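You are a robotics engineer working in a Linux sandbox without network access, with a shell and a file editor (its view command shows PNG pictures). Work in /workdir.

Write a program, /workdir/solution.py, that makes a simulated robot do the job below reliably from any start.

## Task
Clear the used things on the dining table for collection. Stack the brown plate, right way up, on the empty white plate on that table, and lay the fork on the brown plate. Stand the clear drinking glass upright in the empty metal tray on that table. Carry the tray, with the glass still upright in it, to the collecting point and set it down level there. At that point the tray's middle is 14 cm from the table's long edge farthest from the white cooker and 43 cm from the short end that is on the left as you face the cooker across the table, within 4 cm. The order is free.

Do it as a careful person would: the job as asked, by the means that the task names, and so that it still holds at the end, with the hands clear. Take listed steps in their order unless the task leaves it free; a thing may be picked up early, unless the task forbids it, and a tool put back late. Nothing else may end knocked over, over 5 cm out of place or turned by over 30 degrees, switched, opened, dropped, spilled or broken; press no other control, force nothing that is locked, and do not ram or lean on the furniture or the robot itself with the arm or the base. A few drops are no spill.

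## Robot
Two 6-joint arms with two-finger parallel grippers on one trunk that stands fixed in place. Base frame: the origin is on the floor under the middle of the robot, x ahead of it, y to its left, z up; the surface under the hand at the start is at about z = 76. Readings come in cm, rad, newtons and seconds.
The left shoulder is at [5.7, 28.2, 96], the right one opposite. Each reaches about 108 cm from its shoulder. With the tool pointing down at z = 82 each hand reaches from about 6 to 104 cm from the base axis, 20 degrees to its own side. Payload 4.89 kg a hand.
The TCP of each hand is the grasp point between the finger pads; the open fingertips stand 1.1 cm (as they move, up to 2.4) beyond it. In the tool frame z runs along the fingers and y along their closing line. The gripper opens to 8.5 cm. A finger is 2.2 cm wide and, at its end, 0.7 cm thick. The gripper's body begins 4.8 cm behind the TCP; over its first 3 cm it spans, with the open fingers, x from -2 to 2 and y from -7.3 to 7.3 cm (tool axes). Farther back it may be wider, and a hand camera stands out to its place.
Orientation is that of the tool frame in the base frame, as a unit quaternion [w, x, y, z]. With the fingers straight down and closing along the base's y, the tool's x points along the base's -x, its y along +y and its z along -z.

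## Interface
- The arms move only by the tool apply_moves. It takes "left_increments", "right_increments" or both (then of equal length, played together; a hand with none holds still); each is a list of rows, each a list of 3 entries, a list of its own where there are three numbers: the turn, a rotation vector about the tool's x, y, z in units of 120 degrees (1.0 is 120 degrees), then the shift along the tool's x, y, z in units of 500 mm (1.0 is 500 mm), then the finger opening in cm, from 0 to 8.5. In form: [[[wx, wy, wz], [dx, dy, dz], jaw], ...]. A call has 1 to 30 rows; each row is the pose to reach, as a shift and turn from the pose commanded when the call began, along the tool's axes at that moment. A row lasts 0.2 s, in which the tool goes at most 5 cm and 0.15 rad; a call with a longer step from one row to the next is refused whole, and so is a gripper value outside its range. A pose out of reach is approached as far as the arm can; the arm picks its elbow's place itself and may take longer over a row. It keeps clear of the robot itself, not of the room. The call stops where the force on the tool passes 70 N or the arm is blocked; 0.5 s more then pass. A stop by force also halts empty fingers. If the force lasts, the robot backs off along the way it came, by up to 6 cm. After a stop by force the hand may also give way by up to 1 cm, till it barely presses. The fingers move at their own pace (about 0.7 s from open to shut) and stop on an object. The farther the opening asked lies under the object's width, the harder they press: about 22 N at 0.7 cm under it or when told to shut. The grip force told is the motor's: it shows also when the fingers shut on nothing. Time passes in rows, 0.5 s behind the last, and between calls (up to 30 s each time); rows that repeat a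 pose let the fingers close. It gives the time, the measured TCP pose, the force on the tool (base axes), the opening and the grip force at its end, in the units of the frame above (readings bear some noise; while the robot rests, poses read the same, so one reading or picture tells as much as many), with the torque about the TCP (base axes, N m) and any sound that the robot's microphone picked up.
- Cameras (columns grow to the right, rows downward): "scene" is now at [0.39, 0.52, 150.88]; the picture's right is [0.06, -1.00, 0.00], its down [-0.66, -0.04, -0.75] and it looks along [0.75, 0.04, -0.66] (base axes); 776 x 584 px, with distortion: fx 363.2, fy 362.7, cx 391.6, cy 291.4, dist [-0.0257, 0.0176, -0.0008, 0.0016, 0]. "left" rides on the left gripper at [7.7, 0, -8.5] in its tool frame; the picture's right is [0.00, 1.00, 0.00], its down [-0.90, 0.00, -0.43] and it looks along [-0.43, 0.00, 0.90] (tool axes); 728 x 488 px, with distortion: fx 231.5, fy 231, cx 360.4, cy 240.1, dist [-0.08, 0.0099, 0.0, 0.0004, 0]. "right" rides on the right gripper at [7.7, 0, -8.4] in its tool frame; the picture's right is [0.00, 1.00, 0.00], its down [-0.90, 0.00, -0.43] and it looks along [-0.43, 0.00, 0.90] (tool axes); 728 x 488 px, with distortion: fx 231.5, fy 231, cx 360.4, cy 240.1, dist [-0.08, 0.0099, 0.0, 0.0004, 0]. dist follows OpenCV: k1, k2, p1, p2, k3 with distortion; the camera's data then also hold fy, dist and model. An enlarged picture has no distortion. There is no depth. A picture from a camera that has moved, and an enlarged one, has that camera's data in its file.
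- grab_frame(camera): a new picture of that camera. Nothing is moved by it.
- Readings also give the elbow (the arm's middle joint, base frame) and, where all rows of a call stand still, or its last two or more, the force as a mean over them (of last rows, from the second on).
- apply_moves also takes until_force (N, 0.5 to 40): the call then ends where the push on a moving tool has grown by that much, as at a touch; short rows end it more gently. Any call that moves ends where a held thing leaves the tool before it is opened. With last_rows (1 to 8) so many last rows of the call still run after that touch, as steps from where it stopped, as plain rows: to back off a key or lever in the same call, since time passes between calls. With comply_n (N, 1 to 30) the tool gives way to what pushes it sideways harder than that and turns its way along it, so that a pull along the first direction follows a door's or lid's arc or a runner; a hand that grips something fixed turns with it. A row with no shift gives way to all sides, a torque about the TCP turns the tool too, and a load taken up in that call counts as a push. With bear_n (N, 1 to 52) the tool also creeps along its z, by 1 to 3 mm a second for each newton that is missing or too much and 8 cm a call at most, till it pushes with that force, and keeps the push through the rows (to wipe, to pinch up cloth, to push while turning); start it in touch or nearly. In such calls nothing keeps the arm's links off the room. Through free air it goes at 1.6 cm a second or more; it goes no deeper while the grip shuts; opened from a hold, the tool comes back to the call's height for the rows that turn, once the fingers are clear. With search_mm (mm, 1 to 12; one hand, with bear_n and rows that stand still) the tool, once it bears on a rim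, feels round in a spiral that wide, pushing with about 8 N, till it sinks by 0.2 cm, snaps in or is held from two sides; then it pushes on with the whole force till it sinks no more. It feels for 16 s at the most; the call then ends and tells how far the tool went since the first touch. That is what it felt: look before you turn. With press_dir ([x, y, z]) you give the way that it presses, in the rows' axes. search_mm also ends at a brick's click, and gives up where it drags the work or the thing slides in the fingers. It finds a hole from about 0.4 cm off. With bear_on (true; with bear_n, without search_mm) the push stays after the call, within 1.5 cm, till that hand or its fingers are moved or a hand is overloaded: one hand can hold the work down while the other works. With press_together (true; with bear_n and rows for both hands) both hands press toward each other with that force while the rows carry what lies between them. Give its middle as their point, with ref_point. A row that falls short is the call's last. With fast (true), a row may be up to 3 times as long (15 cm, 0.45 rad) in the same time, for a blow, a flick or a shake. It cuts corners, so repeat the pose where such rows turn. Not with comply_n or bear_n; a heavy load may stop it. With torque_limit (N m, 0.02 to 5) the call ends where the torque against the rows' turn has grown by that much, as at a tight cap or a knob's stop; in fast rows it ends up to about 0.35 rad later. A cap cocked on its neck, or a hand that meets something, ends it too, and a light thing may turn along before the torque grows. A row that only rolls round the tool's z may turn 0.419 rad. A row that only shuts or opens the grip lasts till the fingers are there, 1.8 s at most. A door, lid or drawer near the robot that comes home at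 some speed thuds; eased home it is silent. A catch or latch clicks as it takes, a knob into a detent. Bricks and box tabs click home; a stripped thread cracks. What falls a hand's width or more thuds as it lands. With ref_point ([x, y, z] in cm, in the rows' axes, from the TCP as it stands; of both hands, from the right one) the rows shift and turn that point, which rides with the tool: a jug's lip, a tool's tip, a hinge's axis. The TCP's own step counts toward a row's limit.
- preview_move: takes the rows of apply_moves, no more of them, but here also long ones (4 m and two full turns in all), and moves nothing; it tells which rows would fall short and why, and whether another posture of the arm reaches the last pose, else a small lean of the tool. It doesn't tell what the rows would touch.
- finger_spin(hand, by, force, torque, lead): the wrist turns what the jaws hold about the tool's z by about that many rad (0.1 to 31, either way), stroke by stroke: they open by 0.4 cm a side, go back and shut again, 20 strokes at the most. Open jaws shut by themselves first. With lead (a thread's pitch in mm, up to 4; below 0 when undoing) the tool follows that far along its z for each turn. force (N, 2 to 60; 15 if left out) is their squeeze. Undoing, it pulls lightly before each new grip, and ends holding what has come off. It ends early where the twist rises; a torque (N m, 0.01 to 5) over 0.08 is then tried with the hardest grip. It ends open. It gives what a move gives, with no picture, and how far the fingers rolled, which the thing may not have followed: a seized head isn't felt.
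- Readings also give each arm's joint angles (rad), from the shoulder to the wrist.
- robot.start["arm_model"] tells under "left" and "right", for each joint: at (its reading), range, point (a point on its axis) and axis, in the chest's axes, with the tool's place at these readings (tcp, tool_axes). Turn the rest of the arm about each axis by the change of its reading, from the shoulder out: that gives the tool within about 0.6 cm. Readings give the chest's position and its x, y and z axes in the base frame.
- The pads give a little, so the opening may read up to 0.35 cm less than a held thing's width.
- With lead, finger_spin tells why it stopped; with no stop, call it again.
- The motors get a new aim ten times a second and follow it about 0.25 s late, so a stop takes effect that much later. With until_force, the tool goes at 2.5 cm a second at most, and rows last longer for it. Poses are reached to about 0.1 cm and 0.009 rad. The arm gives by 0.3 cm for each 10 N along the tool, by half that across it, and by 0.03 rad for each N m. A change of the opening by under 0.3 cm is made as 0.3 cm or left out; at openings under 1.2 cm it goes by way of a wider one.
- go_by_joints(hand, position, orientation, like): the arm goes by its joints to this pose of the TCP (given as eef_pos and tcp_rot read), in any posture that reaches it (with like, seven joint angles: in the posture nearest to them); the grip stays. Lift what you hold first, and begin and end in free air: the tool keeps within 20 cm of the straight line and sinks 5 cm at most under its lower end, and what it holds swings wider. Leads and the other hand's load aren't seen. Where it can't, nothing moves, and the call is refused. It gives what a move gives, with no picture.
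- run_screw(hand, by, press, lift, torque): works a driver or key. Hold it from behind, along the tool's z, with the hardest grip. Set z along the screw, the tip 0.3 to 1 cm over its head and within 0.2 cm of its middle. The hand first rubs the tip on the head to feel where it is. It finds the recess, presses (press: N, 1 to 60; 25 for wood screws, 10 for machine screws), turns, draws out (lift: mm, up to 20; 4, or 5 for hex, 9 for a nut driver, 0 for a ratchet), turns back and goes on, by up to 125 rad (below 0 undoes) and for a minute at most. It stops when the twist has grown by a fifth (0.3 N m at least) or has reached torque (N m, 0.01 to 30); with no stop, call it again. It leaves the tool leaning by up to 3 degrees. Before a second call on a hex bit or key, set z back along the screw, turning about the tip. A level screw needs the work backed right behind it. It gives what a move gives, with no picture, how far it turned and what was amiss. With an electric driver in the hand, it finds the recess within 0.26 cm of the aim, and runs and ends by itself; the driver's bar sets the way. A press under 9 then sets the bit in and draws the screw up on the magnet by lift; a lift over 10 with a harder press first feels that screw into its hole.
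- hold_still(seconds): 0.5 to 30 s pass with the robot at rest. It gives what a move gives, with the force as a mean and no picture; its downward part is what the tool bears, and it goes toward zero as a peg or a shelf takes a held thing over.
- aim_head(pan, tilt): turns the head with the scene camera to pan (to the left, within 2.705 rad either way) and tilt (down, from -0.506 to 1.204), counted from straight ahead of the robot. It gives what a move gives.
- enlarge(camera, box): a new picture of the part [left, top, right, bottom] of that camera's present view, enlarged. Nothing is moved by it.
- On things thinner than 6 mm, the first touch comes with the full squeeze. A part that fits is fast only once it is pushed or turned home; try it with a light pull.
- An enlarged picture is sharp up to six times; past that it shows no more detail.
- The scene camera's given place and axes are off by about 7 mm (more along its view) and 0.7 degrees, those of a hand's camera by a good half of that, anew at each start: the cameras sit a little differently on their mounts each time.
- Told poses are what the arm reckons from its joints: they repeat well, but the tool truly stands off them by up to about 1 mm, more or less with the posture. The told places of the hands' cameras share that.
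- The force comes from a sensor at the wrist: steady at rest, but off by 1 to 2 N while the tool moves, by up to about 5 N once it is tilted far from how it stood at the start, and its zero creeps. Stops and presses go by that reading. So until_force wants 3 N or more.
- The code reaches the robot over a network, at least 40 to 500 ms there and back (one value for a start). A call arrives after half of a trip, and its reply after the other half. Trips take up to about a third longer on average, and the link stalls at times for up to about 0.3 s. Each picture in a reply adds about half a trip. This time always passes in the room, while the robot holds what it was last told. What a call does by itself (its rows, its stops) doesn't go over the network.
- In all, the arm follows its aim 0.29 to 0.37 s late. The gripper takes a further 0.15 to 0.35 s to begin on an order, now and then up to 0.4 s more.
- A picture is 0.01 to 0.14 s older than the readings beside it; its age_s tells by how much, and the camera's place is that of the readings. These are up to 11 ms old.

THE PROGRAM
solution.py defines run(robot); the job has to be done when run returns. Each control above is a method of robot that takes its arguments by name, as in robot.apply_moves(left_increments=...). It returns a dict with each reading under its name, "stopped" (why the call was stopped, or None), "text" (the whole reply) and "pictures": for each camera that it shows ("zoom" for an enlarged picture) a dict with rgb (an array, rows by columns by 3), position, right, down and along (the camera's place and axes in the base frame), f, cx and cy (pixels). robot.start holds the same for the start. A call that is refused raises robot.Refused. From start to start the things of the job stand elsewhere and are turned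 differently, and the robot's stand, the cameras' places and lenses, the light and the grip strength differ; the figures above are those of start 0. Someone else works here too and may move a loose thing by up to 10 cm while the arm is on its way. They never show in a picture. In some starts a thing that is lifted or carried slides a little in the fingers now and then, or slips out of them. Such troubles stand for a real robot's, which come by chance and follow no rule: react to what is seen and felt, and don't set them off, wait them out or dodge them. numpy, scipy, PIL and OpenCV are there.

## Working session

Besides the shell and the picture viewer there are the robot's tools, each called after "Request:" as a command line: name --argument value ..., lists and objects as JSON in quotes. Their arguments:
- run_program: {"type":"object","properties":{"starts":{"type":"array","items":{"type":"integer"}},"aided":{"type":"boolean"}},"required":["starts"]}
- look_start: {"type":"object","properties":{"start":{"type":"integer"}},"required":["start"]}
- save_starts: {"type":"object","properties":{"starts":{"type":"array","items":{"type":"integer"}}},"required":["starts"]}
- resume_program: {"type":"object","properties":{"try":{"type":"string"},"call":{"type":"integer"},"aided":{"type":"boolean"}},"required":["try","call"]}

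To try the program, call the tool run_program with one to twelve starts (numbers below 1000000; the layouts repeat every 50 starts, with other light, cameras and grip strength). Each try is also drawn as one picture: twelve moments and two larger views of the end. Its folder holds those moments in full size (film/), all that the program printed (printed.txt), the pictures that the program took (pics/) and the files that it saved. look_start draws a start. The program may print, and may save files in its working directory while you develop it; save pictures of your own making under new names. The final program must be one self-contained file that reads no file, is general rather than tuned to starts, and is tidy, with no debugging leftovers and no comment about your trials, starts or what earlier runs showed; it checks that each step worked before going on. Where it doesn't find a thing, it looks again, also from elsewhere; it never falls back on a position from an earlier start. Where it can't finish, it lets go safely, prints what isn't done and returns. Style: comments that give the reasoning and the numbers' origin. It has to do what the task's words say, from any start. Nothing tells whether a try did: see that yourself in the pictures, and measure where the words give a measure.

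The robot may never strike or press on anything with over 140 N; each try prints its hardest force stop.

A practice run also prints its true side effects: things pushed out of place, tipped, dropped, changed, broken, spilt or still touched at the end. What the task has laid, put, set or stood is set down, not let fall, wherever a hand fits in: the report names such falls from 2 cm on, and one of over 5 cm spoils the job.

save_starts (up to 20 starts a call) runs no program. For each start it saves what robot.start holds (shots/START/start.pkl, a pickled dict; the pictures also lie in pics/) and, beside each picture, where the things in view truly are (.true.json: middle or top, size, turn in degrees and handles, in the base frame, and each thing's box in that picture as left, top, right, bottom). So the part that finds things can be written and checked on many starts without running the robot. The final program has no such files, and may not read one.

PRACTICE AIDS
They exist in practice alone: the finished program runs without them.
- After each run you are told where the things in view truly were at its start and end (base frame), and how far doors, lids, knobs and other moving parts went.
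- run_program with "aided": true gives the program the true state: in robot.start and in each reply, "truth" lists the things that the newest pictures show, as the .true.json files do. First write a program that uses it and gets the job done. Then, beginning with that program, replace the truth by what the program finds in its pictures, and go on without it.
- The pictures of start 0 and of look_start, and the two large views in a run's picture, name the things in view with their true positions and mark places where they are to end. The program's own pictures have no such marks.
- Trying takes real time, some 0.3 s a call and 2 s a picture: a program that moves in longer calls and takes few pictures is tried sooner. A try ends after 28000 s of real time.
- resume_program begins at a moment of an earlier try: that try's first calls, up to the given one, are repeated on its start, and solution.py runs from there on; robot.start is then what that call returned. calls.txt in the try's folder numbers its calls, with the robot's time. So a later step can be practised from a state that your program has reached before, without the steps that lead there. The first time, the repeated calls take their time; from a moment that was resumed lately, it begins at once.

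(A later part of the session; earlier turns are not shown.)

Request:
run_program --starts '[436,437,438,439,440,441,442,443,444,445,446,447]'

```text
start 436: the program ran to its end; ended at 252 s after 111 calls; force stops 0; side effects: none; picture: runs/049_start436/film.png
truly, at the start (base frame, cm): plate middle [55.0, 16.0, 77.4], turned -90.0 degrees; plate middle [81.0, 26.0, 77.4], turned -90.0 degrees; fork middle [60.5, -1.8, 76.4], turned -23.0 degrees; glass middle [80.3, -9.2, 80.7], turned -137.0 degrees; baking tin middle [56.9, -29.2, 78.3], turned -71.0 degrees; dinner place top [60.0, 30.0, 76.0], turned -90.0 degrees; mug middle [80.8, 42.5, 80.6], turned -60.0 degrees; green napkin middle [60.2, -48.1, 76.1], its own corners [[46.3, -37.5, 76.1], [49.2, -61.2, 76.1], [73.2, -58.5, 76.1], [70.3, -34.8, 76.6]], 100% lying open; bread roll middle [102.8, 9.5, 79.0]
truly, at the end (base frame, cm): plate middle [80.6, 26.1, 78.3], turned -62.0 degrees; plate middle [81.0, 26.0, 77.4], turned -90.0 degrees; fork middle [80.8, 26.1, 79.2], turned -30.0 degrees; glass middle [57.2, 21.7, 81.1], turned 23.0 degrees; baking tin middle [57.0, 21.9, 78.2], turned 90.0 degrees; dinner place top [60.0, 30.0, 76.0], turned -90.0 degrees; green napkin middle [60.2, -48.1, 76.1], its own corners [[46.3, -37.4, 76.1], [49.2, -61.2, 76.1], [73.2, -58.5, 76.1], [70.3, -34.8, 76.6]], 100% lying open; mug middle [80.8, 42.5, 80.6], turned -60.0 degrees
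Done.

start 437: the program ran to its end; ended at 263 s after 120 calls; force stops 0; side effects: none; picture: runs/049_start437/film.png
truly, at the start (base frame, cm): plate middle [60.0, 11.0, 77.4], turned -90.0 degrees; plate middle [86.0, 21.0, 77.4], turned -90.0 degrees; fork middle [70.0, -11.7, 76.4], turned -12.0 degrees; glass middle [88.3, -0.1, 80.7], turned 112.0 degrees; baking tin middle [58.7, -38.8, 78.3], turned 8.0 degrees; dinner place top [65.0, 25.0, 76.0], turned -90.0 degrees; green napkin middle [65.2, -53.1, 76.0], its own corners [[51.3, -42.5, 76.0], [54.2, -66.2, 76.1], [78.2, -63.5, 76.1], [75.3, -39.8, 76.3]], 100% lying open; bowl middle [94.0, -55.0, 79.1], turned -90.0 degrees; milk jug middle [106.1, -35.1, 83.5], turned -120.0 degrees
truly, at the end (base frame, cm): plate middle [85.7, 21.0, 78.3], turned -62.0 degrees; plate middle [86.0, 21.0, 77.4], turned -90.0 degrees; fork middle [85.3, 20.7, 79.3], turned -15.0 degrees; glass middle [62.2, 16.9, 81.1], turned 16.0 degrees; baking tin middle [62.1, 16.5, 78.2], turned -90.0 degrees; dinner place top [65.0, 25.0, 76.0], turned -90.0 degrees; green napkin middle [65.2, -53.1, 76.1], its own corners [[51.3, -42.5, 76.1], [54.2, -66.2, 76.1], [78.2, -63.5, 76.1], [75.3, -39.8, 76.6]], 100% lying open; mug middle [85.8, 37.5, 80.6], turned -60.0 degrees
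Done.

start 438: the program ran to its end; ended at 278 s after 119 calls; force stops 0; side effects: none; picture: runs/049_start438/film.png
truly, at the start (base frame, cm): plate middle [55.0, 21.0, 77.4], turned -90.0 degrees; plate middle [81.0, 31.0, 77.4], turned -90.0 degrees; fork middle [65.0, 3.3, 76.4], turned -168.0 degrees; glass middle [81.1, -8.0, 80.7], turned -74.0 degrees; baking tin middle [57.0, -20.0, 78.3], turned -90.0 degrees; dinner place top [60.0, 35.0, 76.0], turned -90.0 degrees; green napkin middle [60.2, -43.1, 76.1], its own corners [[46.3, -32.4, 76.1], [49.2, -56.2, 76.1], [73.2, -53.5, 76.1], [70.3, -29.8, 76.6]], 100% lying open; mug middle [80.8, 47.5, 80.6], turned -60.0 degrees; bowl middle [89.0, -45.0, 79.1], turned -90.0 degrees; milk jug middle [101.1, -25.1, 83.5], turned -120.0 degrees
truly, at the end (base frame, cm): plate middle [80.7, 31.2, 78.3], turned -64.0 degrees; plate middle [81.0, 31.0, 77.4], turned -90.0 degrees; fork middle [80.8, 31.1, 79.3], turned 180.0 degrees; glass middle [57.1, 26.9, 81.1], turned -65.0 degrees; baking tin middle [57.2, 26.7, 78.2], turned -90.0 degrees; dinner place top [60.0, 35.0, 76.0], turned -90.0 degrees; green napkin middle [60.2, -43.1, 76.1], its own corners [[46.3, -32.4, 76.1], [49.2, -56.2, 76.1], [73.2, -53.5, 76.1], [70.3, -29.8, 76.6]], 100% lying open; mug middle [80.8, 47.5, 80.6], turned -60.0 degrees
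Done.

start 439: the program ran to its end; ended at 398 s after 163 calls; force stops 0; side effects: none; picture: runs/049_start439/film.png
truly, at the start (base frame, cm): plate middle [58.4, 29.2, 77.4], turned 114.0 degrees; plate middle [86.0, 31.0, 77.4], turned -90.0 degrees; fork middle [68.7, 2.1, 76.4], turned 13.0 degrees; glass middle [87.1, 5.6, 80.7], turned 133.0 degrees; baking tin middle [73.6, -24.5, 78.3], turned 85.0 degrees; dinner place top [65.0, 35.0, 76.0], turned -90.0 degrees; green napkin middle [65.2, -43.1, 76.1], its own corners [[51.3, -32.4, 76.1], [54.2, -56.2, 76.1], [78.2, -53.5, 76.1], [75.3, -29.8, 76.6]], 100% lying open; mug middle [85.8, 47.5, 80.6], turned -60.0 degrees
truly, at the end (base frame, cm): plate middle [85.7, 31.0, 78.3], turned 142.0 degrees; plate middle [86.0, 31.0, 77.4], turned -90.0 degrees; fork middle [85.8, 30.9, 79.2], turned 0.0 degrees; glass middle [62.1, 26.8, 81.1], turned 83.0 degrees; baking tin middle [62.2, 26.6, 78.2], turned 90.0 degrees; dinner place top [65.0, 35.0, 76.0], turned -90.0 degrees; green napkin middle [65.2, -43.0, 76.1], its own corners [[51.5, -32.5, 76.1], [54.6, -56.0, 76.1], [78.5, -52.8, 76.1], [74.7, -30.1, 76.6]], 100% lying open; mug middle [85.8, 47.5, 80.6], turned -60.0 degrees
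truly, parts that move: egg box lid turns from 0 (shut) to 150 (open) degrees: -0 at the start, -0 to -0 on the way, -0 at the end
Done.

start 440: the program ran to its end; ended at 372 s after 163 calls; force stops 0; side effects: none; picture: runs/049_start440/film.png
truly, at the start (base frame, cm): plate middle [67.2, 24.4, 77.4], turned -87.0 degrees; plate middle [91.0, 26.0, 77.4], turned -90.0 degrees; fork middle [69.1, -1.9, 76.4], turned 175.0 degrees; glass middle [87.9, 8.1, 80.7], turned 111.0 degrees; baking tin middle [75.8, -29.2, 78.3], turned 108.0 degrees; dinner place top [70.0, 30.0, 76.0], turned -90.0 degrees; mug middle [90.8, 42.5, 80.6], turned -60.0 degrees
truly, at the end (base frame, cm): plate middle [90.8, 26.1, 78.3], turned -87.0 degrees; plate middle [91.0, 26.0, 77.4], turned -90.0 degrees; fork middle [90.6, 25.8, 79.2], turned 165.0 degrees; glass middle [67.5, 21.8, 81.1], turned 39.0 degrees; baking tin middle [67.3, 21.8, 78.2], turned 90.0 degrees; dinner place top [70.0, 30.0, 76.0], turned -90.0 degrees; green napkin middle [70.1, -47.9, 76.1], its own corners [[56.3, -37.4, 76.1], [59.6, -61.1, 76.1], [83.5, -57.5, 76.1], [79.7, -34.8, 76.6]], 100% lying open
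Done.

start 441: the program ran to its end; ended at 285 s after 124 calls; force stops 0; side effects: none; picture: runs/049_start441/film.png
truly, at the start (base frame, cm): plate middle [57.4, 5.3, 77.4], turned 91.0 degrees; plate middle [86.0, 21.0, 77.4], turned -90.0 degrees; fork middle [77.2, -12.5, 76.4], turned 9.0 degrees; glass middle [87.5, 0.0, 80.7], turned 5.0 degrees; baking tin middle [65.9, -32.4, 78.3], turned 76.0 degrees; dinner place top [65.0, 25.0, 76.0], turned -90.0 degrees; green napkin middle [65.2, -53.1, 76.1], its own corners [[51.3, -42.4, 76.1], [54.2, -66.2, 76.1], [78.2, -63.5, 76.1], [75.3, -39.8, 76.6]], 100% lying open; mug middle [85.8, 37.5, 80.6], turned -60.0 degrees; milk jug middle [106.1, -35.1, 83.5], turned -120.0 degrees
truly, at the end (base frame, cm): plate middle [85.7, 20.8, 78.3], turned 118.0 degrees; plate middle [86.0, 21.0, 77.4], turned -90.0 degrees; fork middle [85.6, 21.0, 79.2], turned 15.0 degrees; glass middle [62.5, 17.6, 81.1], turned 19.0 degrees; baking tin middle [62.2, 17.4, 78.2], turned 91.0 degrees; dinner place top [65.0, 25.0, 76.0], turned -90.0 degrees; green napkin middle [65.2, -53.1, 76.1], its own corners [[51.3, -42.4, 76.1], [54.2, -66.2, 76.1], [78.2, -63.5, 76.1], [75.3, -39.8, 76.6]], 100% lying open; mug middle [85.8, 37.5, 80.6], turned -60.0 degrees
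Done.

start 442: the program ran to its end; ended at 413 s after 163 calls; force stops 0; side effects: none; picture: runs/049_start442/film.png
truly, at the start (base frame, cm): plate middle [55.0, 16.0, 77.4], turned -90.0 degrees; plate middle [81.0, 26.0, 77.4], turned -90.0 degrees; fork middle [65.1, -9.8, 76.4], turned -6.0 degrees; glass middle [69.0, -2.8, 80.7], turned 90.0 degrees; baking tin middle [58.6, -27.5, 78.3], turned -6.0 degrees; dinner place top [60.0, 30.0, 76.0], turned -90.0 degrees; green napkin middle [60.2, -48.1, 76.1], its own corners [[46.3, -37.4, 76.1], [49.2, -61.2, 76.1], [73.2, -58.5, 76.1], [70.3, -34.8, 76.6]], 100% lying open; bowl middle [89.0, -50.0, 79.1], turned -90.0 degrees; milk jug middle [101.1, -30.1, 83.5], turned -120.0 degrees
truly, at the end (base frame, cm): plate middle [80.7, 26.1, 78.3], turned -62.0 degrees; plate middle [81.0, 26.0, 77.4], turned -90.0 degrees; fork middle [80.5, 26.0, 79.3], turned 0.0 degrees; glass middle [57.0, 21.6, 81.1], turned 40.0 degrees; baking tin middle [57.0, 21.7, 78.2], turned -90.0 degrees; dinner place top [60.0, 30.0, 76.0], turned -90.0 degrees; green napkin middle [60.3, -48.1, 76.1], its own corners [[46.9, -37.2, 76.1], [49.4, -61.0, 76.1], [73.4, -58.2, 76.1], [70.1, -35.5, 76.6]], 100% lying open; mug middle [80.8, 42.5, 80.6], turned -60.0 degrees
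truly, parts that move: egg box lid turns from 0 (shut) to 150 (open) degrees: -0 at the start, -0 to -0 on the way, -0 at the end
Done.

start 443: the program ran to its end; ended at 438 s after 183 calls; force stops 0; side effects: none; picture: runs/049_start443/film.png
truly, at the start (base frame, cm): plate middle [61.9, 9.5, 77.4], turned 97.0 degrees; plate middle [91.0, 21.0, 77.4], turned -90.0 degrees; fork middle [67.0, -8.2, 76.4], turned 167.0 degrees; glass middle [88.8, -7.9, 80.7], turned -156.0 degrees; baking tin middle [72.0, -37.8, 78.3], turned -161.0 degrees; dinner place top [70.0, 25.0, 76.0], turned -90.0 degrees; green napkin middle [70.2, -53.1, 76.1], its own corners [[56.3, -42.4, 76.1], [59.2, -66.2, 76.1], [83.2, -63.5, 76.1], [80.3, -39.8, 76.6]], 100% lying open
truly, at the end (base frame, cm): plate middle [90.9, 21.2, 78.3], turned 110.0 degrees; plate middle [91.0, 21.0, 77.4], turned -90.0 degrees; fork middle [90.5, 20.9, 79.3], turned 165.0 degrees; glass middle [66.4, 16.7, 81.1], turned -142.0 degrees; baking tin middle [66.6, 16.9, 78.2], turned -91.0 degrees; dinner place top [70.0, 25.0, 76.0], turned -90.0 degrees; green napkin middle [70.2, -53.1, 76.1], its own corners [[56.6, -42.3, 76.1], [59.4, -66.0, 76.1], [83.3, -63.1, 76.1], [79.4, -40.6, 77.3]], 100% lying open
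truly, parts that move: egg box lid turns from 0 (shut) to 150 (open) degrees: -0 at the start, -0 to -0 on the way, -0 at the end
Done.

start 444: the program ran to its end; ended at 344 s after 138 calls; force stops 0; side effects: none; picture: runs/049_start444/film.png
truly, at the start (base frame, cm): plate middle [61.8, 16.8, 77.4], turned 5.0 degrees; plate middle [91.0, 26.0, 77.4], turned -90.0 degrees; fork middle [78.6, -0.7, 76.4], turned 170.0 degrees; glass middle [83.1, -16.7, 80.7], turned 66.0 degrees; baking tin middle [67.0, -25.0, 78.3], turned -90.0 degrees; dinner place top [70.0, 30.0, 76.0], turned -90.0 degrees; mug middle [90.8, 42.5, 80.6], turned -60.0 degrees
truly, at the end (base frame, cm): plate middle [90.8, 26.0, 78.3], turned 32.0 degrees; plate middle [91.0, 26.0, 77.4], turned -90.0 degrees; fork middle [90.6, 26.0, 79.2], turned 180.0 degrees; glass middle [66.7, 22.0, 81.1], turned 69.0 degrees; baking tin middle [66.9, 21.9, 78.2], turned -90.0 degrees; dinner place top [70.0, 30.0, 76.0], turned -90.0 degrees; green napkin middle [70.2, -48.1, 76.1], its own corners [[56.3, -37.4, 76.1], [59.2, -61.2, 76.1], [83.2, -58.5, 76.1], [80.3, -34.8, 76.6]], 100% lying open
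Done.

start 445: the program ran to its end; ended at 429 s after 166 calls; force stops 0; side effects: none; picture: runs/049_start445/film.png
truly, at the start (base frame, cm): plate middle [65.2, 20.8, 77.4], turned -89.0 degrees; plate middle [91.0, 26.0, 77.4], turned -90.0 degrees; fork middle [69.0, -1.1, 76.4], turned -90.0 degrees; glass middle [80.0, -2.9, 80.7], turned 139.0 degrees; baking tin middle [78.5, -27.3, 78.3], turned -23.0 degrees; dinner place top [70.0, 30.0, 76.0], turned -90.0 degrees
truly, at the end (base frame, cm): plate middle [90.0, 25.8, 78.4], turned -80.0 degrees; plate middle [91.0, 26.0, 77.4], turned -90.0 degrees; fork middle [90.6, 25.4, 79.4], turned -60.0 degrees; glass middle [67.3, 21.8, 81.1], turned 72.0 degrees; baking tin middle [67.3, 21.8, 78.2], turned -91.0 degrees; dinner place top [70.0, 30.0, 76.0], turned -90.0 degrees; green napkin middle [69.9, -48.4, 76.1], its own corners [[56.5, -37.6, 76.1], [59.2, -61.3, 76.1], [83.1, -57.9, 76.1], [79.2, -35.9, 76.6]], 100% lying open
Done.

start 446: the program ran to its end; ended at 222 s after 110 calls; force stops 0; side effects: none; picture: runs/049_start446/film.png
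truly, at the start (base frame, cm): plate middle [60.0, 16.0, 77.4], turned -90.0 degrees; plate middle [86.0, 26.0, 77.4], turned -90.0 degrees; fork middle [64.0, -1.1, 76.4], turned -90.0 degrees; glass middle [78.2, -21.1, 80.7], turned -104.0 degrees; baking tin middle [62.0, -25.0, 78.3], turned -90.0 degrees; dinner place top [65.0, 30.0, 76.0], turned -90.0 degrees; green napkin middle [65.2, -48.1, 76.1], its own corners [[51.3, -37.4, 76.1], [54.2, -61.2, 76.1], [78.2, -58.5, 76.1], [75.3, -34.8, 76.6]], 100% lying open; mug middle [85.8, 42.5, 80.6], turned -60.0 degrees
truly, at the end (base frame, cm): plate middle [86.2, 26.3, 78.3], turned -53.0 degrees; plate middle [86.1, 26.0, 77.4], turned -90.0 degrees; fork middle [86.0, 26.1, 79.3], turned -45.0 degrees; glass middle [62.5, 21.3, 81.1], turned -108.0 degrees; baking tin middle [62.4, 21.3, 78.2], turned -90.0 degrees; dinner place top [65.0, 30.0, 76.0], turned -90.0 degrees; green napkin middle [65.2, -48.1, 76.1], its own corners [[51.3, -37.4, 76.1], [54.2, -61.2, 76.1], [78.2, -58.5, 76.1], [75.3, -34.8, 76.6]], 100% lying open; mug middle [85.8, 42.5, 80.6], turned -60.0 degrees
Done.

start 447: the program ran to its end; ended at 522 s after 193 calls; force stops 0; side effects: none; picture: runs/049_start447/film.png
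truly, at the start (base frame, cm): plate middle [61.1, 21.9, 77.4], turned -173.0 degrees; plate middle [86.0, 31.0, 77.4], turned -90.0 degrees; fork middle [72.2, 1.5, 76.4], turned 136.0 degrees; glass middle [86.6, -1.2, 80.7], turned 25.0 degrees; baking tin middle [63.7, -21.1, 78.3], turned -18.0 degrees; dinner place top [65.0, 35.0, 76.0], turned -90.0 degrees; green napkin middle [65.2, -43.1, 76.1], its own corners [[51.3, -32.4, 76.1], [54.2, -56.2, 76.1], [78.2, -53.5, 76.1], [75.3, -29.8, 76.6]], 100% lying open; bowl middle [94.0, -45.0, 79.1], turned -90.0 degrees; milk jug middle [106.1, -25.1, 83.5], turned -120.0 degrees
truly, at the end (base frame, cm): plate middle [85.7, 31.2, 78.3], turned -141.0 degrees; plate middle [86.1, 31.0, 77.4], turned -90.0 degrees; fork middle [85.3, 31.2, 79.2], turned 150.0 degrees; glass middle [61.6, 26.8, 81.1], turned 34.0 degrees; baking tin middle [62.3, 26.6, 78.2], turned 90.0 degrees; dinner place top [65.0, 35.0, 76.0], turned -90.0 degrees; green napkin middle [65.2, -43.1, 76.1], its own corners [[51.4, -32.4, 76.1], [54.2, -56.2, 76.1], [78.2, -53.5, 76.1], [75.3, -29.8, 76.6]], 100% lying open; mug middle [85.9, 47.7, 80.6], turned -58.0 degrees
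truly, parts that move: egg box lid turns from 0 (shut) to 150 (open) degrees: -0 at the start, -0 to -0 on the way, -0 at the end
Done.
```

Request:
run_program --starts '[448,449,1053,2733,31445,99999,123456,777777,500021,64034,8644,271828]'

```text
start 448: the program ran to its end; ended at 296 s after 119 calls; force stops 0; side effects: none; picture: runs/050_start448/film.png
truly, at the start (base frame, cm): plate middle [60.0, 11.0, 77.4], turned -90.0 degrees; plate middle [86.0, 21.0, 77.4], turned -90.0 degrees; fork middle [64.0, -6.1, 76.4], turned -90.0 degrees; glass middle [78.5, -8.2, 80.7], turned 99.0 degrees; baking tin middle [61.9, -35.5, 78.3], turned -100.0 degrees; dinner place top [65.0, 25.0, 76.0], turned -90.0 degrees; mug middle [85.8, 37.5, 80.6], turned -60.0 degrees; green napkin middle [65.2, -53.1, 76.1], its own corners [[51.3, -42.5, 76.0], [54.2, -66.2, 76.1], [78.2, -63.5, 76.1], [75.3, -39.8, 76.6]], 100% lying open; bowl middle [94.0, -55.0, 79.1], turned -90.0 degrees
truly, at the end (base frame, cm): plate middle [85.9, 21.0, 78.3], turned -59.0 degrees; plate middle [86.0, 21.0, 77.4], turned -90.0 degrees; fork middle [85.4, 21.1, 79.3], turned -45.0 degrees; glass middle [62.4, 17.0, 81.1], turned 108.0 degrees; baking tin middle [62.2, 16.9, 78.2], turned -90.0 degrees; dinner place top [65.0, 25.0, 76.0], turned -90.0 degrees; green napkin middle [65.2, -53.1, 76.1], its own corners [[51.3, -42.5, 76.1], [54.2, -66.2, 76.1], [78.2, -63.5, 76.1], [75.3, -39.8, 76.6]], 100% lying open; mug middle [85.8, 37.5, 80.6], turned -60.0 degrees
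Done.

start 449: the program ran to its end; ended at 438 s after 183 calls; force stops 0; side effects: none; picture: runs/050_start449/film.png
truly, at the start (base frame, cm): plate middle [60.0, 11.0, 77.4], turned -90.0 degrees; plate middle [86.0, 21.0, 77.4], turned -90.0 degrees; fork middle [67.7, -9.6, 76.4], turned -126.0 degrees; glass middle [89.0, -16.7, 80.7], turned -97.0 degrees; baking tin middle [75.1, -34.7, 78.3], turned -176.0 degrees; dinner place top [65.0, 25.0, 76.0], turned -90.0 degrees; green napkin middle [65.2, -53.1, 76.1], its own corners [[51.3, -42.4, 76.1], [54.2, -66.2, 76.1], [78.2, -63.5, 76.1], [75.3, -39.8, 76.6]], 100% lying open
truly, at the end (base frame, cm): plate middle [85.9, 20.9, 78.3], turned -59.0 degrees; plate middle [86.0, 21.0, 77.4], turned -90.0 degrees; fork middle [85.8, 20.6, 79.2], turned -135.0 degrees; glass middle [61.9, 16.8, 81.1], turned -80.0 degrees; baking tin middle [62.3, 16.7, 78.2], turned -90.0 degrees; dinner place top [65.0, 25.0, 76.0], turned -90.0 degrees; green napkin middle [65.2, -53.0, 76.1], its own corners [[51.3, -42.5, 76.1], [54.8, -66.2, 76.1], [78.6, -62.5, 76.1], [74.4, -40.3, 77.7]], 100% lying open; mug middle [85.8, 37.5, 80.6], turned -60.0 degrees
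Done.

start 1053: the program ran to its end; ended at 257 s after 110 calls; force stops 0; side effects: none; picture: runs/050_start1053/film.png
truly, at the start (base frame, cm): plate middle [60.0, 11.0, 77.4], turned -90.0 degrees; plate middle [86.0, 21.0, 77.4], turned -90.0 degrees; fork middle [64.0, -6.1, 76.4], turned -90.0 degrees; glass middle [80.8, -10.5, 80.7], turned 90.0 degrees; baking tin middle [72.9, -29.0, 78.2], turned -166.0 degrees; dinner place top [65.0, 25.0, 76.0], turned -90.0 degrees; mug middle [85.8, 37.5, 80.6], turned -60.0 degrees; green napkin middle [65.2, -53.1, 76.1], its own corners [[51.3, -42.4, 76.1], [54.2, -66.2, 76.1], [78.2, -63.5, 76.1], [75.3, -39.8, 76.6]], 100% lying open
truly, at the end (base frame, cm): plate middle [85.6, 20.8, 78.3], turned -63.0 degrees; plate middle [86.0, 21.0, 77.4], turned -90.0 degrees; fork middle [85.4, 20.6, 79.2], turned -60.0 degrees; glass middle [62.5, 16.9, 81.1], turned 166.0 degrees; baking tin middle [62.4, 16.9, 78.2], turned -90.0 degrees; dinner place top [65.0, 25.0, 76.0], turned -90.0 degrees; green napkin middle [65.2, -53.1, 76.1], its own corners [[51.3, -42.4, 76.1], [54.2, -66.2, 76.1], [78.2, -63.5, 76.1], [75.3, -39.8, 76.6]], 100% lying open; mug middle [85.8, 37.5, 80.6], turned -60.0 degrees
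Done.

start 2733: the program ran to its end; ended at 382 s after 163 calls; force stops 0; side effects: none; picture: runs/050_start2733/film.png
truly, at the start (base frame, cm): plate middle [65.8, 23.9, 77.4], turned 174.0 degrees; plate middle [91.0, 26.0, 77.4], turned -90.0 degrees; fork middle [70.7, 0.9, 76.4], turned 174.0 degrees; glass middle [90.4, -0.9, 80.7], turned -167.0 degrees; baking tin middle [75.6, -24.0, 78.3], turned 106.0 degrees; dinner place top [70.0, 30.0, 76.0], turned -90.0 degrees; green napkin middle [70.2, -48.1, 76.1], its own corners [[56.3, -37.5, 76.1], [59.2, -61.2, 76.1], [83.2, -58.5, 76.1], [80.3, -34.8, 76.6]], 100% lying open
truly, at the end (base frame, cm): plate middle [90.6, 26.0, 78.3], turned 167.0 degrees; plate middle [91.0, 26.0, 77.4], turned -90.0 degrees; fork middle [90.3, 26.0, 79.2], turned 165.0 degrees; glass middle [68.0, 21.8, 81.1], turned 119.0 degrees; baking tin middle [67.4, 21.7, 78.2], turned 90.0 degrees; dinner place top [70.0, 30.0, 76.0], turned -90.0 degrees; green napkin middle [70.2, -48.0, 76.1], its own corners [[56.5, -37.4, 76.1], [59.5, -61.1, 76.1], [83.4, -57.8, 76.1], [79.5, -36.2, 78.1]], 100% lying open
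truly, parts that move: egg box lid turns from 0 (shut) to 150 (open) degrees: -0 at the start, -0 to -0 on the way, -0 at the end
Done.

start 31445: the program ran to its end; ended at 714 s after 262 calls; force stops 0; side effects: none; picture: runs/050_start31445/film.png
truly, at the start (base frame, cm): plate middle [65.2, 20.8, 77.4], turned -89.0 degrees; plate middle [91.0, 26.0, 77.4], turned -90.0 degrees; fork middle [69.0, -1.1, 76.4], turned -90.0 degrees; glass middle [80.0, -2.9, 80.7], turned 139.0 degrees; baking tin middle [78.5, -27.3, 78.3], turned -23.0 degrees; dinner place top [70.0, 30.0, 76.0], turned -90.0 degrees; green napkin middle [70.2, -48.1, 76.1], its own corners [[56.3, -37.5, 76.1], [59.2, -61.2, 76.1], [83.2, -58.5, 76.1], [80.3, -34.8, 76.6]], 100% lying open
truly, at the end (base frame, cm): plate middle [90.6, 26.2, 78.3], turned -93.0 degrees; plate middle [91.0, 26.0, 77.4], turned -90.0 degrees; fork middle [91.2, 26.4, 79.2], turned -60.0 degrees; glass middle [67.6, 22.0, 81.1], turned 153.0 degrees; baking tin middle [67.3, 22.3, 78.2], turned 90.0 degrees; dinner place top [70.0, 30.0, 76.0], turned -90.0 degrees; green napkin middle [70.3, -48.8, 76.1], its own corners [[58.5, -36.4, 76.1], [58.1, -60.3, 76.1], [82.2, -60.0, 76.1], [81.2, -37.1, 76.2]], 100% lying open
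Done.

start 99999: the program ran to its end; ended at 458 s after 183 calls; force stops 0; side effects: none; picture: runs/050_start99999/film.png
truly, at the start (base frame, cm): plate middle [60.0, 11.0, 77.4], turned -90.0 degrees; plate middle [86.0, 21.0, 77.4], turned -90.0 degrees; fork middle [67.7, -9.6, 76.4], turned -126.0 degrees; glass middle [89.0, -16.7, 80.7], turned -97.0 degrees; baking tin middle [75.1, -34.7, 78.3], turned -176.0 degrees; dinner place top [65.0, 25.0, 76.0], turned -90.0 degrees; mug middle [85.8, 37.5, 80.6], turned -60.0 degrees; green napkin middle [65.2, -53.1, 76.1], its own corners [[51.3, -42.4, 76.1], [54.2, -66.2, 76.1], [78.2, -63.5, 76.1], [75.3, -39.8, 76.6]], 100% lying open
truly, at the end (base frame, cm): plate middle [85.8, 20.8, 78.3], turned -61.0 degrees; plate middle [86.0, 21.0, 77.4], turned -90.0 degrees; fork middle [85.3, 20.3, 79.2], turned -135.0 degrees; glass middle [62.2, 16.6, 81.1], turned -84.0 degrees; baking tin middle [62.1, 16.8, 78.2], turned -90.0 degrees; dinner place top [65.0, 25.0, 76.0], turned -90.0 degrees; green napkin middle [65.3, -53.0, 76.1], its own corners [[51.7, -42.3, 76.1], [54.5, -66.0, 76.1], [78.4, -62.8, 76.1], [75.4, -40.3, 76.6]], 100% lying open; mug middle [85.8, 37.5, 80.6], turned -60.0 degrees
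truly, parts that move: egg box lid turns from 0 (shut) to 150 (open) degrees: -0 at the start, -0 to -0 on the way, -0 at the end
Done.

start 123456: the program ran to its end; ended at 295 s after 121 calls; force stops 0; side effects: none; picture: runs/050_start123456/film.png
truly, at the start (base frame, cm): plate middle [65.0, 16.0, 77.4], turned -90.0 degrees; plate middle [91.0, 26.0, 77.4], turned -90.0 degrees; fork middle [69.0, -1.1, 76.4], turned -90.0 degrees; glass middle [85.8, -3.9, 80.7], turned 108.0 degrees; baking tin middle [69.0, -27.5, 78.3], turned -156.0 degrees; dinner place top [70.0, 30.0, 76.0], turned -90.0 degrees; mug middle [90.8, 42.5, 80.6], turned -60.0 degrees; green napkin middle [70.2, -48.1, 76.1], its own corners [[56.3, -37.5, 76.0], [59.2, -61.2, 76.1], [83.2, -58.5, 76.1], [80.3, -34.8, 76.6]], 100% lying open
truly, at the end (base frame, cm): plate middle [90.7, 26.0, 78.3], turned -78.0 degrees; plate middle [91.0, 26.0, 77.4], turned -90.0 degrees; fork middle [89.5, 25.7, 79.2], turned -45.0 degrees; glass middle [67.1, 21.8, 81.1], turned 174.0 degrees; baking tin middle [67.1, 21.2, 78.2], turned -90.0 degrees; dinner place top [70.0, 30.0, 76.0], turned -90.0 degrees; green napkin middle [70.2, -48.1, 76.1], its own corners [[56.3, -37.5, 76.1], [59.2, -61.2, 76.1], [83.2, -58.5, 76.1], [80.3, -34.8, 76.6]], 100% lying open
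Done.

start 777777: the program ran to its end; ended at 582 s after 232 calls; force stops 0; side effects: water glass tipped; napkin was pushed out of place; picture: runs/050_start777777/film.png
truly, at the start (base frame, cm): plate middle [65.0, 21.0, 77.4], turned -90.0 degrees; plate middle [91.0, 31.0, 77.4], turned -90.0 degrees; fork middle [78.2, -4.3, 76.4], turned 5.0 degrees; glass middle [81.0, 3.4, 80.7], turned -159.0 degrees; baking tin middle [75.8, -20.7, 78.3], turned 163.0 degrees; dinner place top [70.0, 35.0, 76.0], turned -90.0 degrees; mug middle [90.8, 47.5, 80.6], turned -60.0 degrees; green napkin middle [70.2, -43.1, 76.1], its own corners [[56.3, -32.5, 76.1], [59.2, -56.2, 76.1], [83.2, -53.5, 76.1], [80.3, -29.8, 76.6]], 100% lying open
truly, at the end (base frame, cm): plate middle [90.6, 31.1, 78.3], turned -80.0 degrees; plate middle [91.1, 31.1, 77.4], turned -91.0 degrees; fork middle [90.4, 31.1, 79.3], turned -29.0 degrees; glass middle [67.2, -9.9, 79.0], turned 163.0 degrees; baking tin middle [60.9, 3.9, 78.3], turned -125.0 degrees; dinner place top [70.0, 35.0, 76.0], turned -90.0 degrees; green napkin middle [68.4, -21.8, 76.1], its own corners [[51.9, -24.1, 76.1], [70.7, -38.6, 76.1], [84.3, -18.7, 76.1], [64.0, -6.2, 76.5]], 100% lying open
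Not done: the glass does not stand upright in the tray
Not done: the tray is not at the collecting point
Not done: the napkin is not back in its place

start 500021: the program ran to its end; ended at 481 s after 196 calls; force stops 0; side effects: none; picture: runs/050_start500021/film.png
truly, at the start (base frame, cm): plate middle [62.4, 20.0, 77.4], turned 177.0 degrees; plate middle [86.0, 26.0, 77.4], turned -90.0 degrees; fork middle [76.3, 0.3, 76.4], turned 11.0 degrees; glass middle [80.6, -8.0, 80.7], turned -76.0 degrees; baking tin middle [75.0, -28.4, 78.3], turned -176.0 degrees; dinner place top [65.0, 30.0, 76.0], turned -90.0 degrees; mug middle [85.8, 42.5, 80.6], turned -60.0 degrees
truly, at the end (base frame, cm): plate middle [85.8, 26.0, 78.3], turned -168.0 degrees; plate middle [86.0, 26.0, 77.4], turned -90.0 degrees; fork middle [85.7, 25.7, 79.3], turned 0.0 degrees; glass middle [63.0, 21.9, 81.1], turned -58.0 degrees; baking tin middle [62.5, 21.7, 78.2], turned -90.0 degrees; dinner place top [65.0, 30.0, 76.0], turned -90.0 degrees; green napkin middle [65.0, -48.3, 76.1], its own corners [[51.4, -37.7, 76.1], [54.5, -61.4, 76.1], [78.3, -57.6, 76.1], [74.5, -35.8, 76.4]], 100% lying open; mug middle [85.8, 42.5, 80.6], turned -60.0 degrees
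Done.

start 64034: the program ran to its end; ended at 460 s after 192 calls; force stops 0; side effects: none; picture: runs/050_start64034/film.png
truly, at the start (base frame, cm): plate middle [64.5, 23.7, 77.4], turned -108.0 degrees; plate middle [91.0, 26.0, 77.4], turned -90.0 degrees; fork middle [69.0, -1.1, 76.4], turned -90.0 degrees; glass middle [76.9, -6.0, 80.7], turned 33.0 degrees; baking tin middle [69.4, -33.3, 78.3], turned 174.0 degrees; dinner place top [70.0, 30.0, 76.0], turned -90.0 degrees; green napkin middle [70.2, -48.1, 76.1], its own corners [[56.3, -37.5, 76.1], [59.2, -61.2, 76.1], [83.2, -58.5, 76.1], [80.3, -34.8, 76.6]], 100% lying open
truly, at the end (base frame, cm): plate middle [90.6, 25.9, 78.3], turned -95.0 degrees; plate middle [91.0, 26.0, 77.4], turned -90.0 degrees; fork middle [90.2, 25.5, 79.3], turned -45.0 degrees; glass middle [66.7, 21.5, 81.1], turned 32.0 degrees; baking tin middle [67.1, 21.8, 78.2], turned -91.0 degrees; dinner place top [70.0, 30.0, 76.0], turned -90.0 degrees; green napkin middle [70.3, -48.1, 76.1], its own corners [[56.7, -37.5, 76.1], [59.6, -61.2, 76.1], [83.5, -57.8, 76.1], [80.2, -35.5, 76.5]], 100% lying open
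Done.

start 8644: the program ran to its end; ended at 303 s after 119 calls; force stops 0; side effects: none; picture: runs/050_start8644/film.png
truly, at the start (base frame, cm): plate middle [61.8, 16.8, 77.4], turned 5.0 degrees; plate middle [91.0, 26.0, 77.4], turned -90.0 degrees; fork middle [78.6, -0.7, 76.4], turned 170.0 degrees; glass middle [83.1, -16.7, 80.7], turned 66.0 degrees; baking tin middle [67.0, -25.0, 78.3], turned -90.0 degrees; dinner place top [70.0, 30.0, 76.0], turned -90.0 degrees; mug middle [90.8, 42.5, 80.6], turned -60.0 degrees; green napkin middle [70.2, -48.1, 76.1], its own corners [[56.3, -37.5, 76.1], [59.2, -61.2, 76.1], [83.2, -58.5, 76.1], [80.3, -34.8, 76.6]], 100% lying open
truly, at the end (base frame, cm): plate middle [90.9, 26.1, 78.3], turned 5.0 degrees; plate middle [91.0, 26.0, 77.4], turned -90.0 degrees; fork middle [90.5, 25.9, 79.3], turned 165.0 degrees; glass middle [66.9, 21.7, 81.1], turned 67.0 degrees; baking tin middle [66.7, 21.4, 78.2], turned -91.0 degrees; dinner place top [70.0, 30.0, 76.0], turned -90.0 degrees; green napkin middle [70.2, -48.1, 76.1], its own corners [[56.3, -37.5, 76.1], [59.2, -61.2, 76.1], [83.2, -58.5, 76.1], [80.3, -34.8, 76.6]], 100% lying open
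Done.

start 271828: the program ran to its end; ended at 430 s after 183 calls; force stops 0; side effects: none; picture: runs/050_start271828/film.png
truly, at the start (base frame, cm): plate middle [63.2, 17.4, 77.4], turned -156.0 degrees; plate middle [91.0, 21.0, 77.4], turned -90.0 degrees; fork middle [72.1, -7.9, 76.4], turned 18.0 degrees; glass middle [87.4, -8.3, 80.7], turned -115.0 degrees; baking tin middle [81.5, -32.7, 78.3], turned -173.0 degrees; dinner place top [70.0, 25.0, 76.0], turned -90.0 degrees; mug middle [90.8, 37.5, 80.6], turned -60.0 degrees
truly, at the end (base frame, cm): plate middle [90.7, 21.1, 78.3], turned -144.0 degrees; plate middle [91.0, 21.0, 77.4], turned -90.0 degrees; fork middle [90.7, 21.0, 79.3], turned 15.0 degrees; glass middle [67.1, 17.0, 81.1], turned -100.0 degrees; baking tin middle [67.1, 16.8, 78.2], turned -90.0 degrees; dinner place top [70.0, 25.0, 76.0], turned -90.0 degrees; green napkin middle [70.1, -53.1, 76.1], its own corners [[56.5, -42.4, 76.1], [59.4, -66.1, 76.1], [83.3, -62.8, 76.1], [79.4, -40.5, 76.6]], 100% lying open
truly, parts that move: egg box lid turns from 0 (shut) to 150 (open) degrees: -0 at the start, -0 to -0 on the way, -0 at the end
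Done.
```

```bash
cd /workdir; ls runs/050_start777777; ls runs/050_start777777/film runs/050_start777777/pics | head -120; cat runs/050_start777777/printed.txt
```

```text
calls.txt
film
film.png
pics
printed.txt
solution.py
runs/050_start777777/film:
00_0s.png
01_29s.png
02_52s.png
03_94s.png
04_141s.png
05_185s.png
06_236s.png
07_285s.png
08_329s.png
09_423s.png
10_489s.png
11_582s.png

runs/050_start777777/pics:
000_left.json
000_left.png
000_right.json
000_right.png
000_scene.json
000_scene.png
006_left.json
006_left.png
009_left.json
009_left.png
011_left.json
011_left.png
015_right.json
015_right.png
018_right.json
018_right.png
020_right.json
020_right.png
023_scene.json
023_scene.png
024_zoom.json
024_zoom.png
025_zoom.json
025_zoom.png
026_zoom.json
026_zoom.png
029_zoom.json
029_zoom.png
031_scene.json
031_scene.png
032_zoom.json
032_zoom.png
033_zoom.json
033_zoom.png
034_zoom.json
034_zoom.png
038_zoom.json
038_zoom.png
045_zoom.json
045_zoom.png
046_zoom.json
046_zoom.png
048_zoom.json
048_zoom.png
049_zoom.json
049_zoom.png
058_scene.json
058_scene.png
059_zoom.json
059_zoom.png
060_zoom.json
060_zoom.png
061_zoom.json
061_zoom.png
065_zoom.json
065_zoom.png
080_scene.json
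080_scene.png
081_zoom.json
081_zoom.png
082_zoom.json
082_zoom.png
083_zoom.json
083_zoom.png
087_zoom.json
087_zoom.png
093_right.json
093_right.png
094_zoom.json
094_zoom.png
096_right.json
096_right.png
097_zoom.json
097_zoom.png
105_scene.json
105_scene.png
106_zoom.json
106_zoom.png
107_zoom.json
107_zoom.png
108_zoom.json
108_zoom.png
112_zoom.json
112_zoom.png
126_scene.json
126_scene.png
127_zoom.json
127_zoom.png
128_zoom.json
128_zoom.png
129_zoom.json
129_zoom.png
133_zoom.json
133_zoom.png
139_zoom.json
139_zoom.png
141_zoom.json
141_zoom.png
149_scene.json
149_scene.png
150_zoom.json
150_zoom.png
151_zoom.json
151_zoom.png
152_zoom.json
Not done: the glass does not stand upright in the tray
Not done: the tray is not at the collecting point
Not done: the napkin is not back in its place
```

```bash
cd /workdir; cut -c1-220 runs/050_start777777/calls.txt
```

```text
1 2.2 s apply_moves
2 4.9 s apply_moves
3 6.1 s aim_head
4 9.8 s apply_moves
5 9.9 s grab_frame
6 13.7 s apply_moves
7 13.7 s grab_frame
8 17.5 s apply_moves
9 17.6 s grab_frame
10 21.3 s apply_moves
11 25.1 s apply_moves
12 25.1 s grab_frame
13 28.9 s apply_moves
14 28.9 s grab_frame
15 32.7 s apply_moves
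16 32.8 s grab_frame
17 36.5 s apply_moves
18 36.6 s grab_frame
19 36.7 s enlarge
20 36.8 s enlarge
21 36.9 s enlarge
22 50.6 s apply_moves
23 50.7 s enlarge
24 52.2 s apply_moves
25 52.2 s grab_frame
26 52.4 s enlarge
27 52.5 s enlarge
28 52.6 s enlarge
29 68.1 s apply_moves
30 72.2 s apply_moves
31 72.3 s enlarge
32 75.9 s apply_moves
33 78.1 s apply_moves
34 80.0 s apply_moves
35 82.4 s apply_moves
36 82.4 s enlarge
37 82.6 s enlarge
38 85.3 s apply_moves
39 85.3 s enlarge
40 85.5 s enlarge
41 88.1 s apply_moves
42 90.3 s apply_moves
43 92.0 s apply_moves
44 94.3 s apply_moves
45 96.1 s apply_moves
46 99.2 s apply_moves
47 99.3 s grab_frame
48 99.4 s enlarge
49 99.5 s enlarge
50 99.6 s enlarge
51 125.5 s apply_moves
52 129.4 s apply_moves
53 129.4 s enlarge
54 133.4 s apply_moves
55 135.8 s apply_moves
56 137.3 s apply_moves
57 140.5 s apply_moves
58 141.4 s apply_moves
59 142.9 s apply_moves
60 144.9 s apply_moves
61 147.1 s apply_moves
62 149.6 s apply_moves
63 151.3 s apply_moves
64 153.9 s apply_moves
65 153.9 s grab_frame
66 154.1 s enlarge
67 154.2 s enlarge
68 154.2 s enlarge
69 175.1 s apply_moves
70 179.0 s apply_moves
71 179.1 s enlarge
72 182.9 s apply_moves
73 185.1 s apply_moves
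74 186.8 s apply_moves
75 188.9 s apply_moves
76 189.0 s grab_frame
77 189.1 s enlarge
78 192.8 s apply_moves
79 192.9 s grab_frame
80 193.0 s enlarge
81 194.7 s apply_moves
82 196.5 s apply_moves
83 198.8 s apply_moves
84 201.4 s apply_moves
85 203.1 s apply_moves
86 205.9 s apply_moves
87 205.9 s grab_frame
88 206.0 s enlarge
89 206.1 s enlarge
90 206.2 s enlarge
91 223.3 s apply_moves
92 227.4 s apply_moves
93 227.5 s enlarge
94 231.4 s apply_moves
95 233.9 s apply_moves
96 235.6 s apply_moves
97 236.6 s apply_moves
98 242.5 s apply_moves
99 243.9 s apply_moves
100 245.2 s apply_moves
101 247.4 s apply_moves
102 249.9 s apply_moves
103 251.6 s apply_moves
104 255.2 s apply_moves
105 255.2 s grab_frame
106 255.3 s enlarge
107 255.4 s enlarge
108 255.5 s enlarge
109 270.3 s apply_moves
110 274.3 s apply_moves
111 274.3 s enlarge
112 278.8 s apply_moves
113 281.0 s apply_moves
114 283.1 s apply_moves
115 285.1 s apply_moves
116 285.1 s enlarge
117 288.3 s apply_moves
118 288.4 s enlarge
119 290.6 s apply_moves
120 292.6 s apply_moves
121 294.8 s apply_moves
122 296.9 s apply_moves
123 298.7 s apply_moves
124 301.9 s apply_moves
125 301.9 s grab_frame
126 302.0 s enlarge
127 302.1 s enlarge
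128 302.2 s enlarge
129 312.1 s apply_moves
130 316.2 s apply_moves
131 316.3 s enlarge
132 318.5 s apply_moves
133 322.4 s apply_moves
134 323.6 s apply_moves
135 328.7 s apply_moves
136 328.8 s grab_frame
137 328.9 s enlarge
138 328.9 s enlarge
139 329.0 s enlarge
140 345.9 s apply_moves
141 349.8 s apply_moves
142 349.9 s enlarge
143 353.5 s apply_moves
144 355.7 s apply_moves
145 357.4 s apply_moves
146 359.1 s apply_moves
147 359.2 s grab_frame
148 361.8 s apply_moves
149 361.8 s grab_frame
150 363.6 s apply_moves
151 365.9 s apply_moves
152 368.2 s apply_moves
153 370.7 s apply_moves
154 372.4 s apply_moves
155 376.0 s apply_moves
156 376.1 s grab_frame
157 376.1 s enlarge
158 376.2 s enlarge
159 376.4 s enlarge
160 395.3 s apply_moves
161 399.2 s apply_moves
162 399.3 s enlarge
163 403.3 s apply_moves
164 405.6 s apply_moves
165 407.1 s apply_moves
166 408.1 s apply_moves
167 410.8 s apply_moves
168 411.8 s apply_moves
169 413.2 s apply_moves
170 415.5 s apply_moves
171 418.1 s apply_moves
172 419.8 s apply_moves
173 422.9 s apply_moves
174 423.0 s grab_frame
175 423.1 s enlarge
176 423.2 s enlarge
177 423.3 s enlarge
178 438.5 s apply_moves
179 442.7 s apply_moves
180 442.7 s enlarge
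181 446.4 s apply_moves
182 449.0 s apply_moves
183 450.5 s apply_moves
184 452.9 s apply_moves
185 455.5 s apply_moves
186 458.0 s apply_moves
187 459.8 s apply_moves
188 463.3 s apply_moves
189 463.4 s grab_frame
190 463.5 s enlarge
191 463.6 s enlarge
192 463.6 s enlarge
193 477.2 s apply_moves
194 477.2 s grab_frame
195 481.2 s apply_moves
196 481.2 s grab_frame
197 485.2 s apply_moves
198 485.3 s grab_frame
199 489.3 s apply_moves
200 493.0 s apply_moves
201 493.1 s grab_frame
202 497.1 s apply_moves
203 497.1 s grab_frame
204 501.1 s apply_moves
205 501.1 s grab_frame
206 505.1 s apply_moves
207 519.2 s apply_moves
208 523.3 s apply_moves
209 527.0 s apply_moves
210 529.9 s apply_moves
211 532.6 s apply_moves
212 535.2 s apply_moves
213 536.9 s apply_moves
214 540.3 s apply_moves
215 540.3 s grab_frame
216 540.4 s enlarge
217 540.5 s enlarge
218 540.6 s enlarge
219 553.7 s apply_moves
220 553.8 s grab_frame
221 557.8 s apply_moves
222 557.8 s grab_frame
223 561.8 s apply_moves
224 561.9 s grab_frame
225 565.8 s apply_moves
226 569.6 s apply_moves
227 569.6 s grab_frame
228 573.6 s apply_moves
229 573.7 s grab_frame
230 577.7 s apply_moves
231 577.8 s grab_frame
232 581.7 s apply_moves
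```

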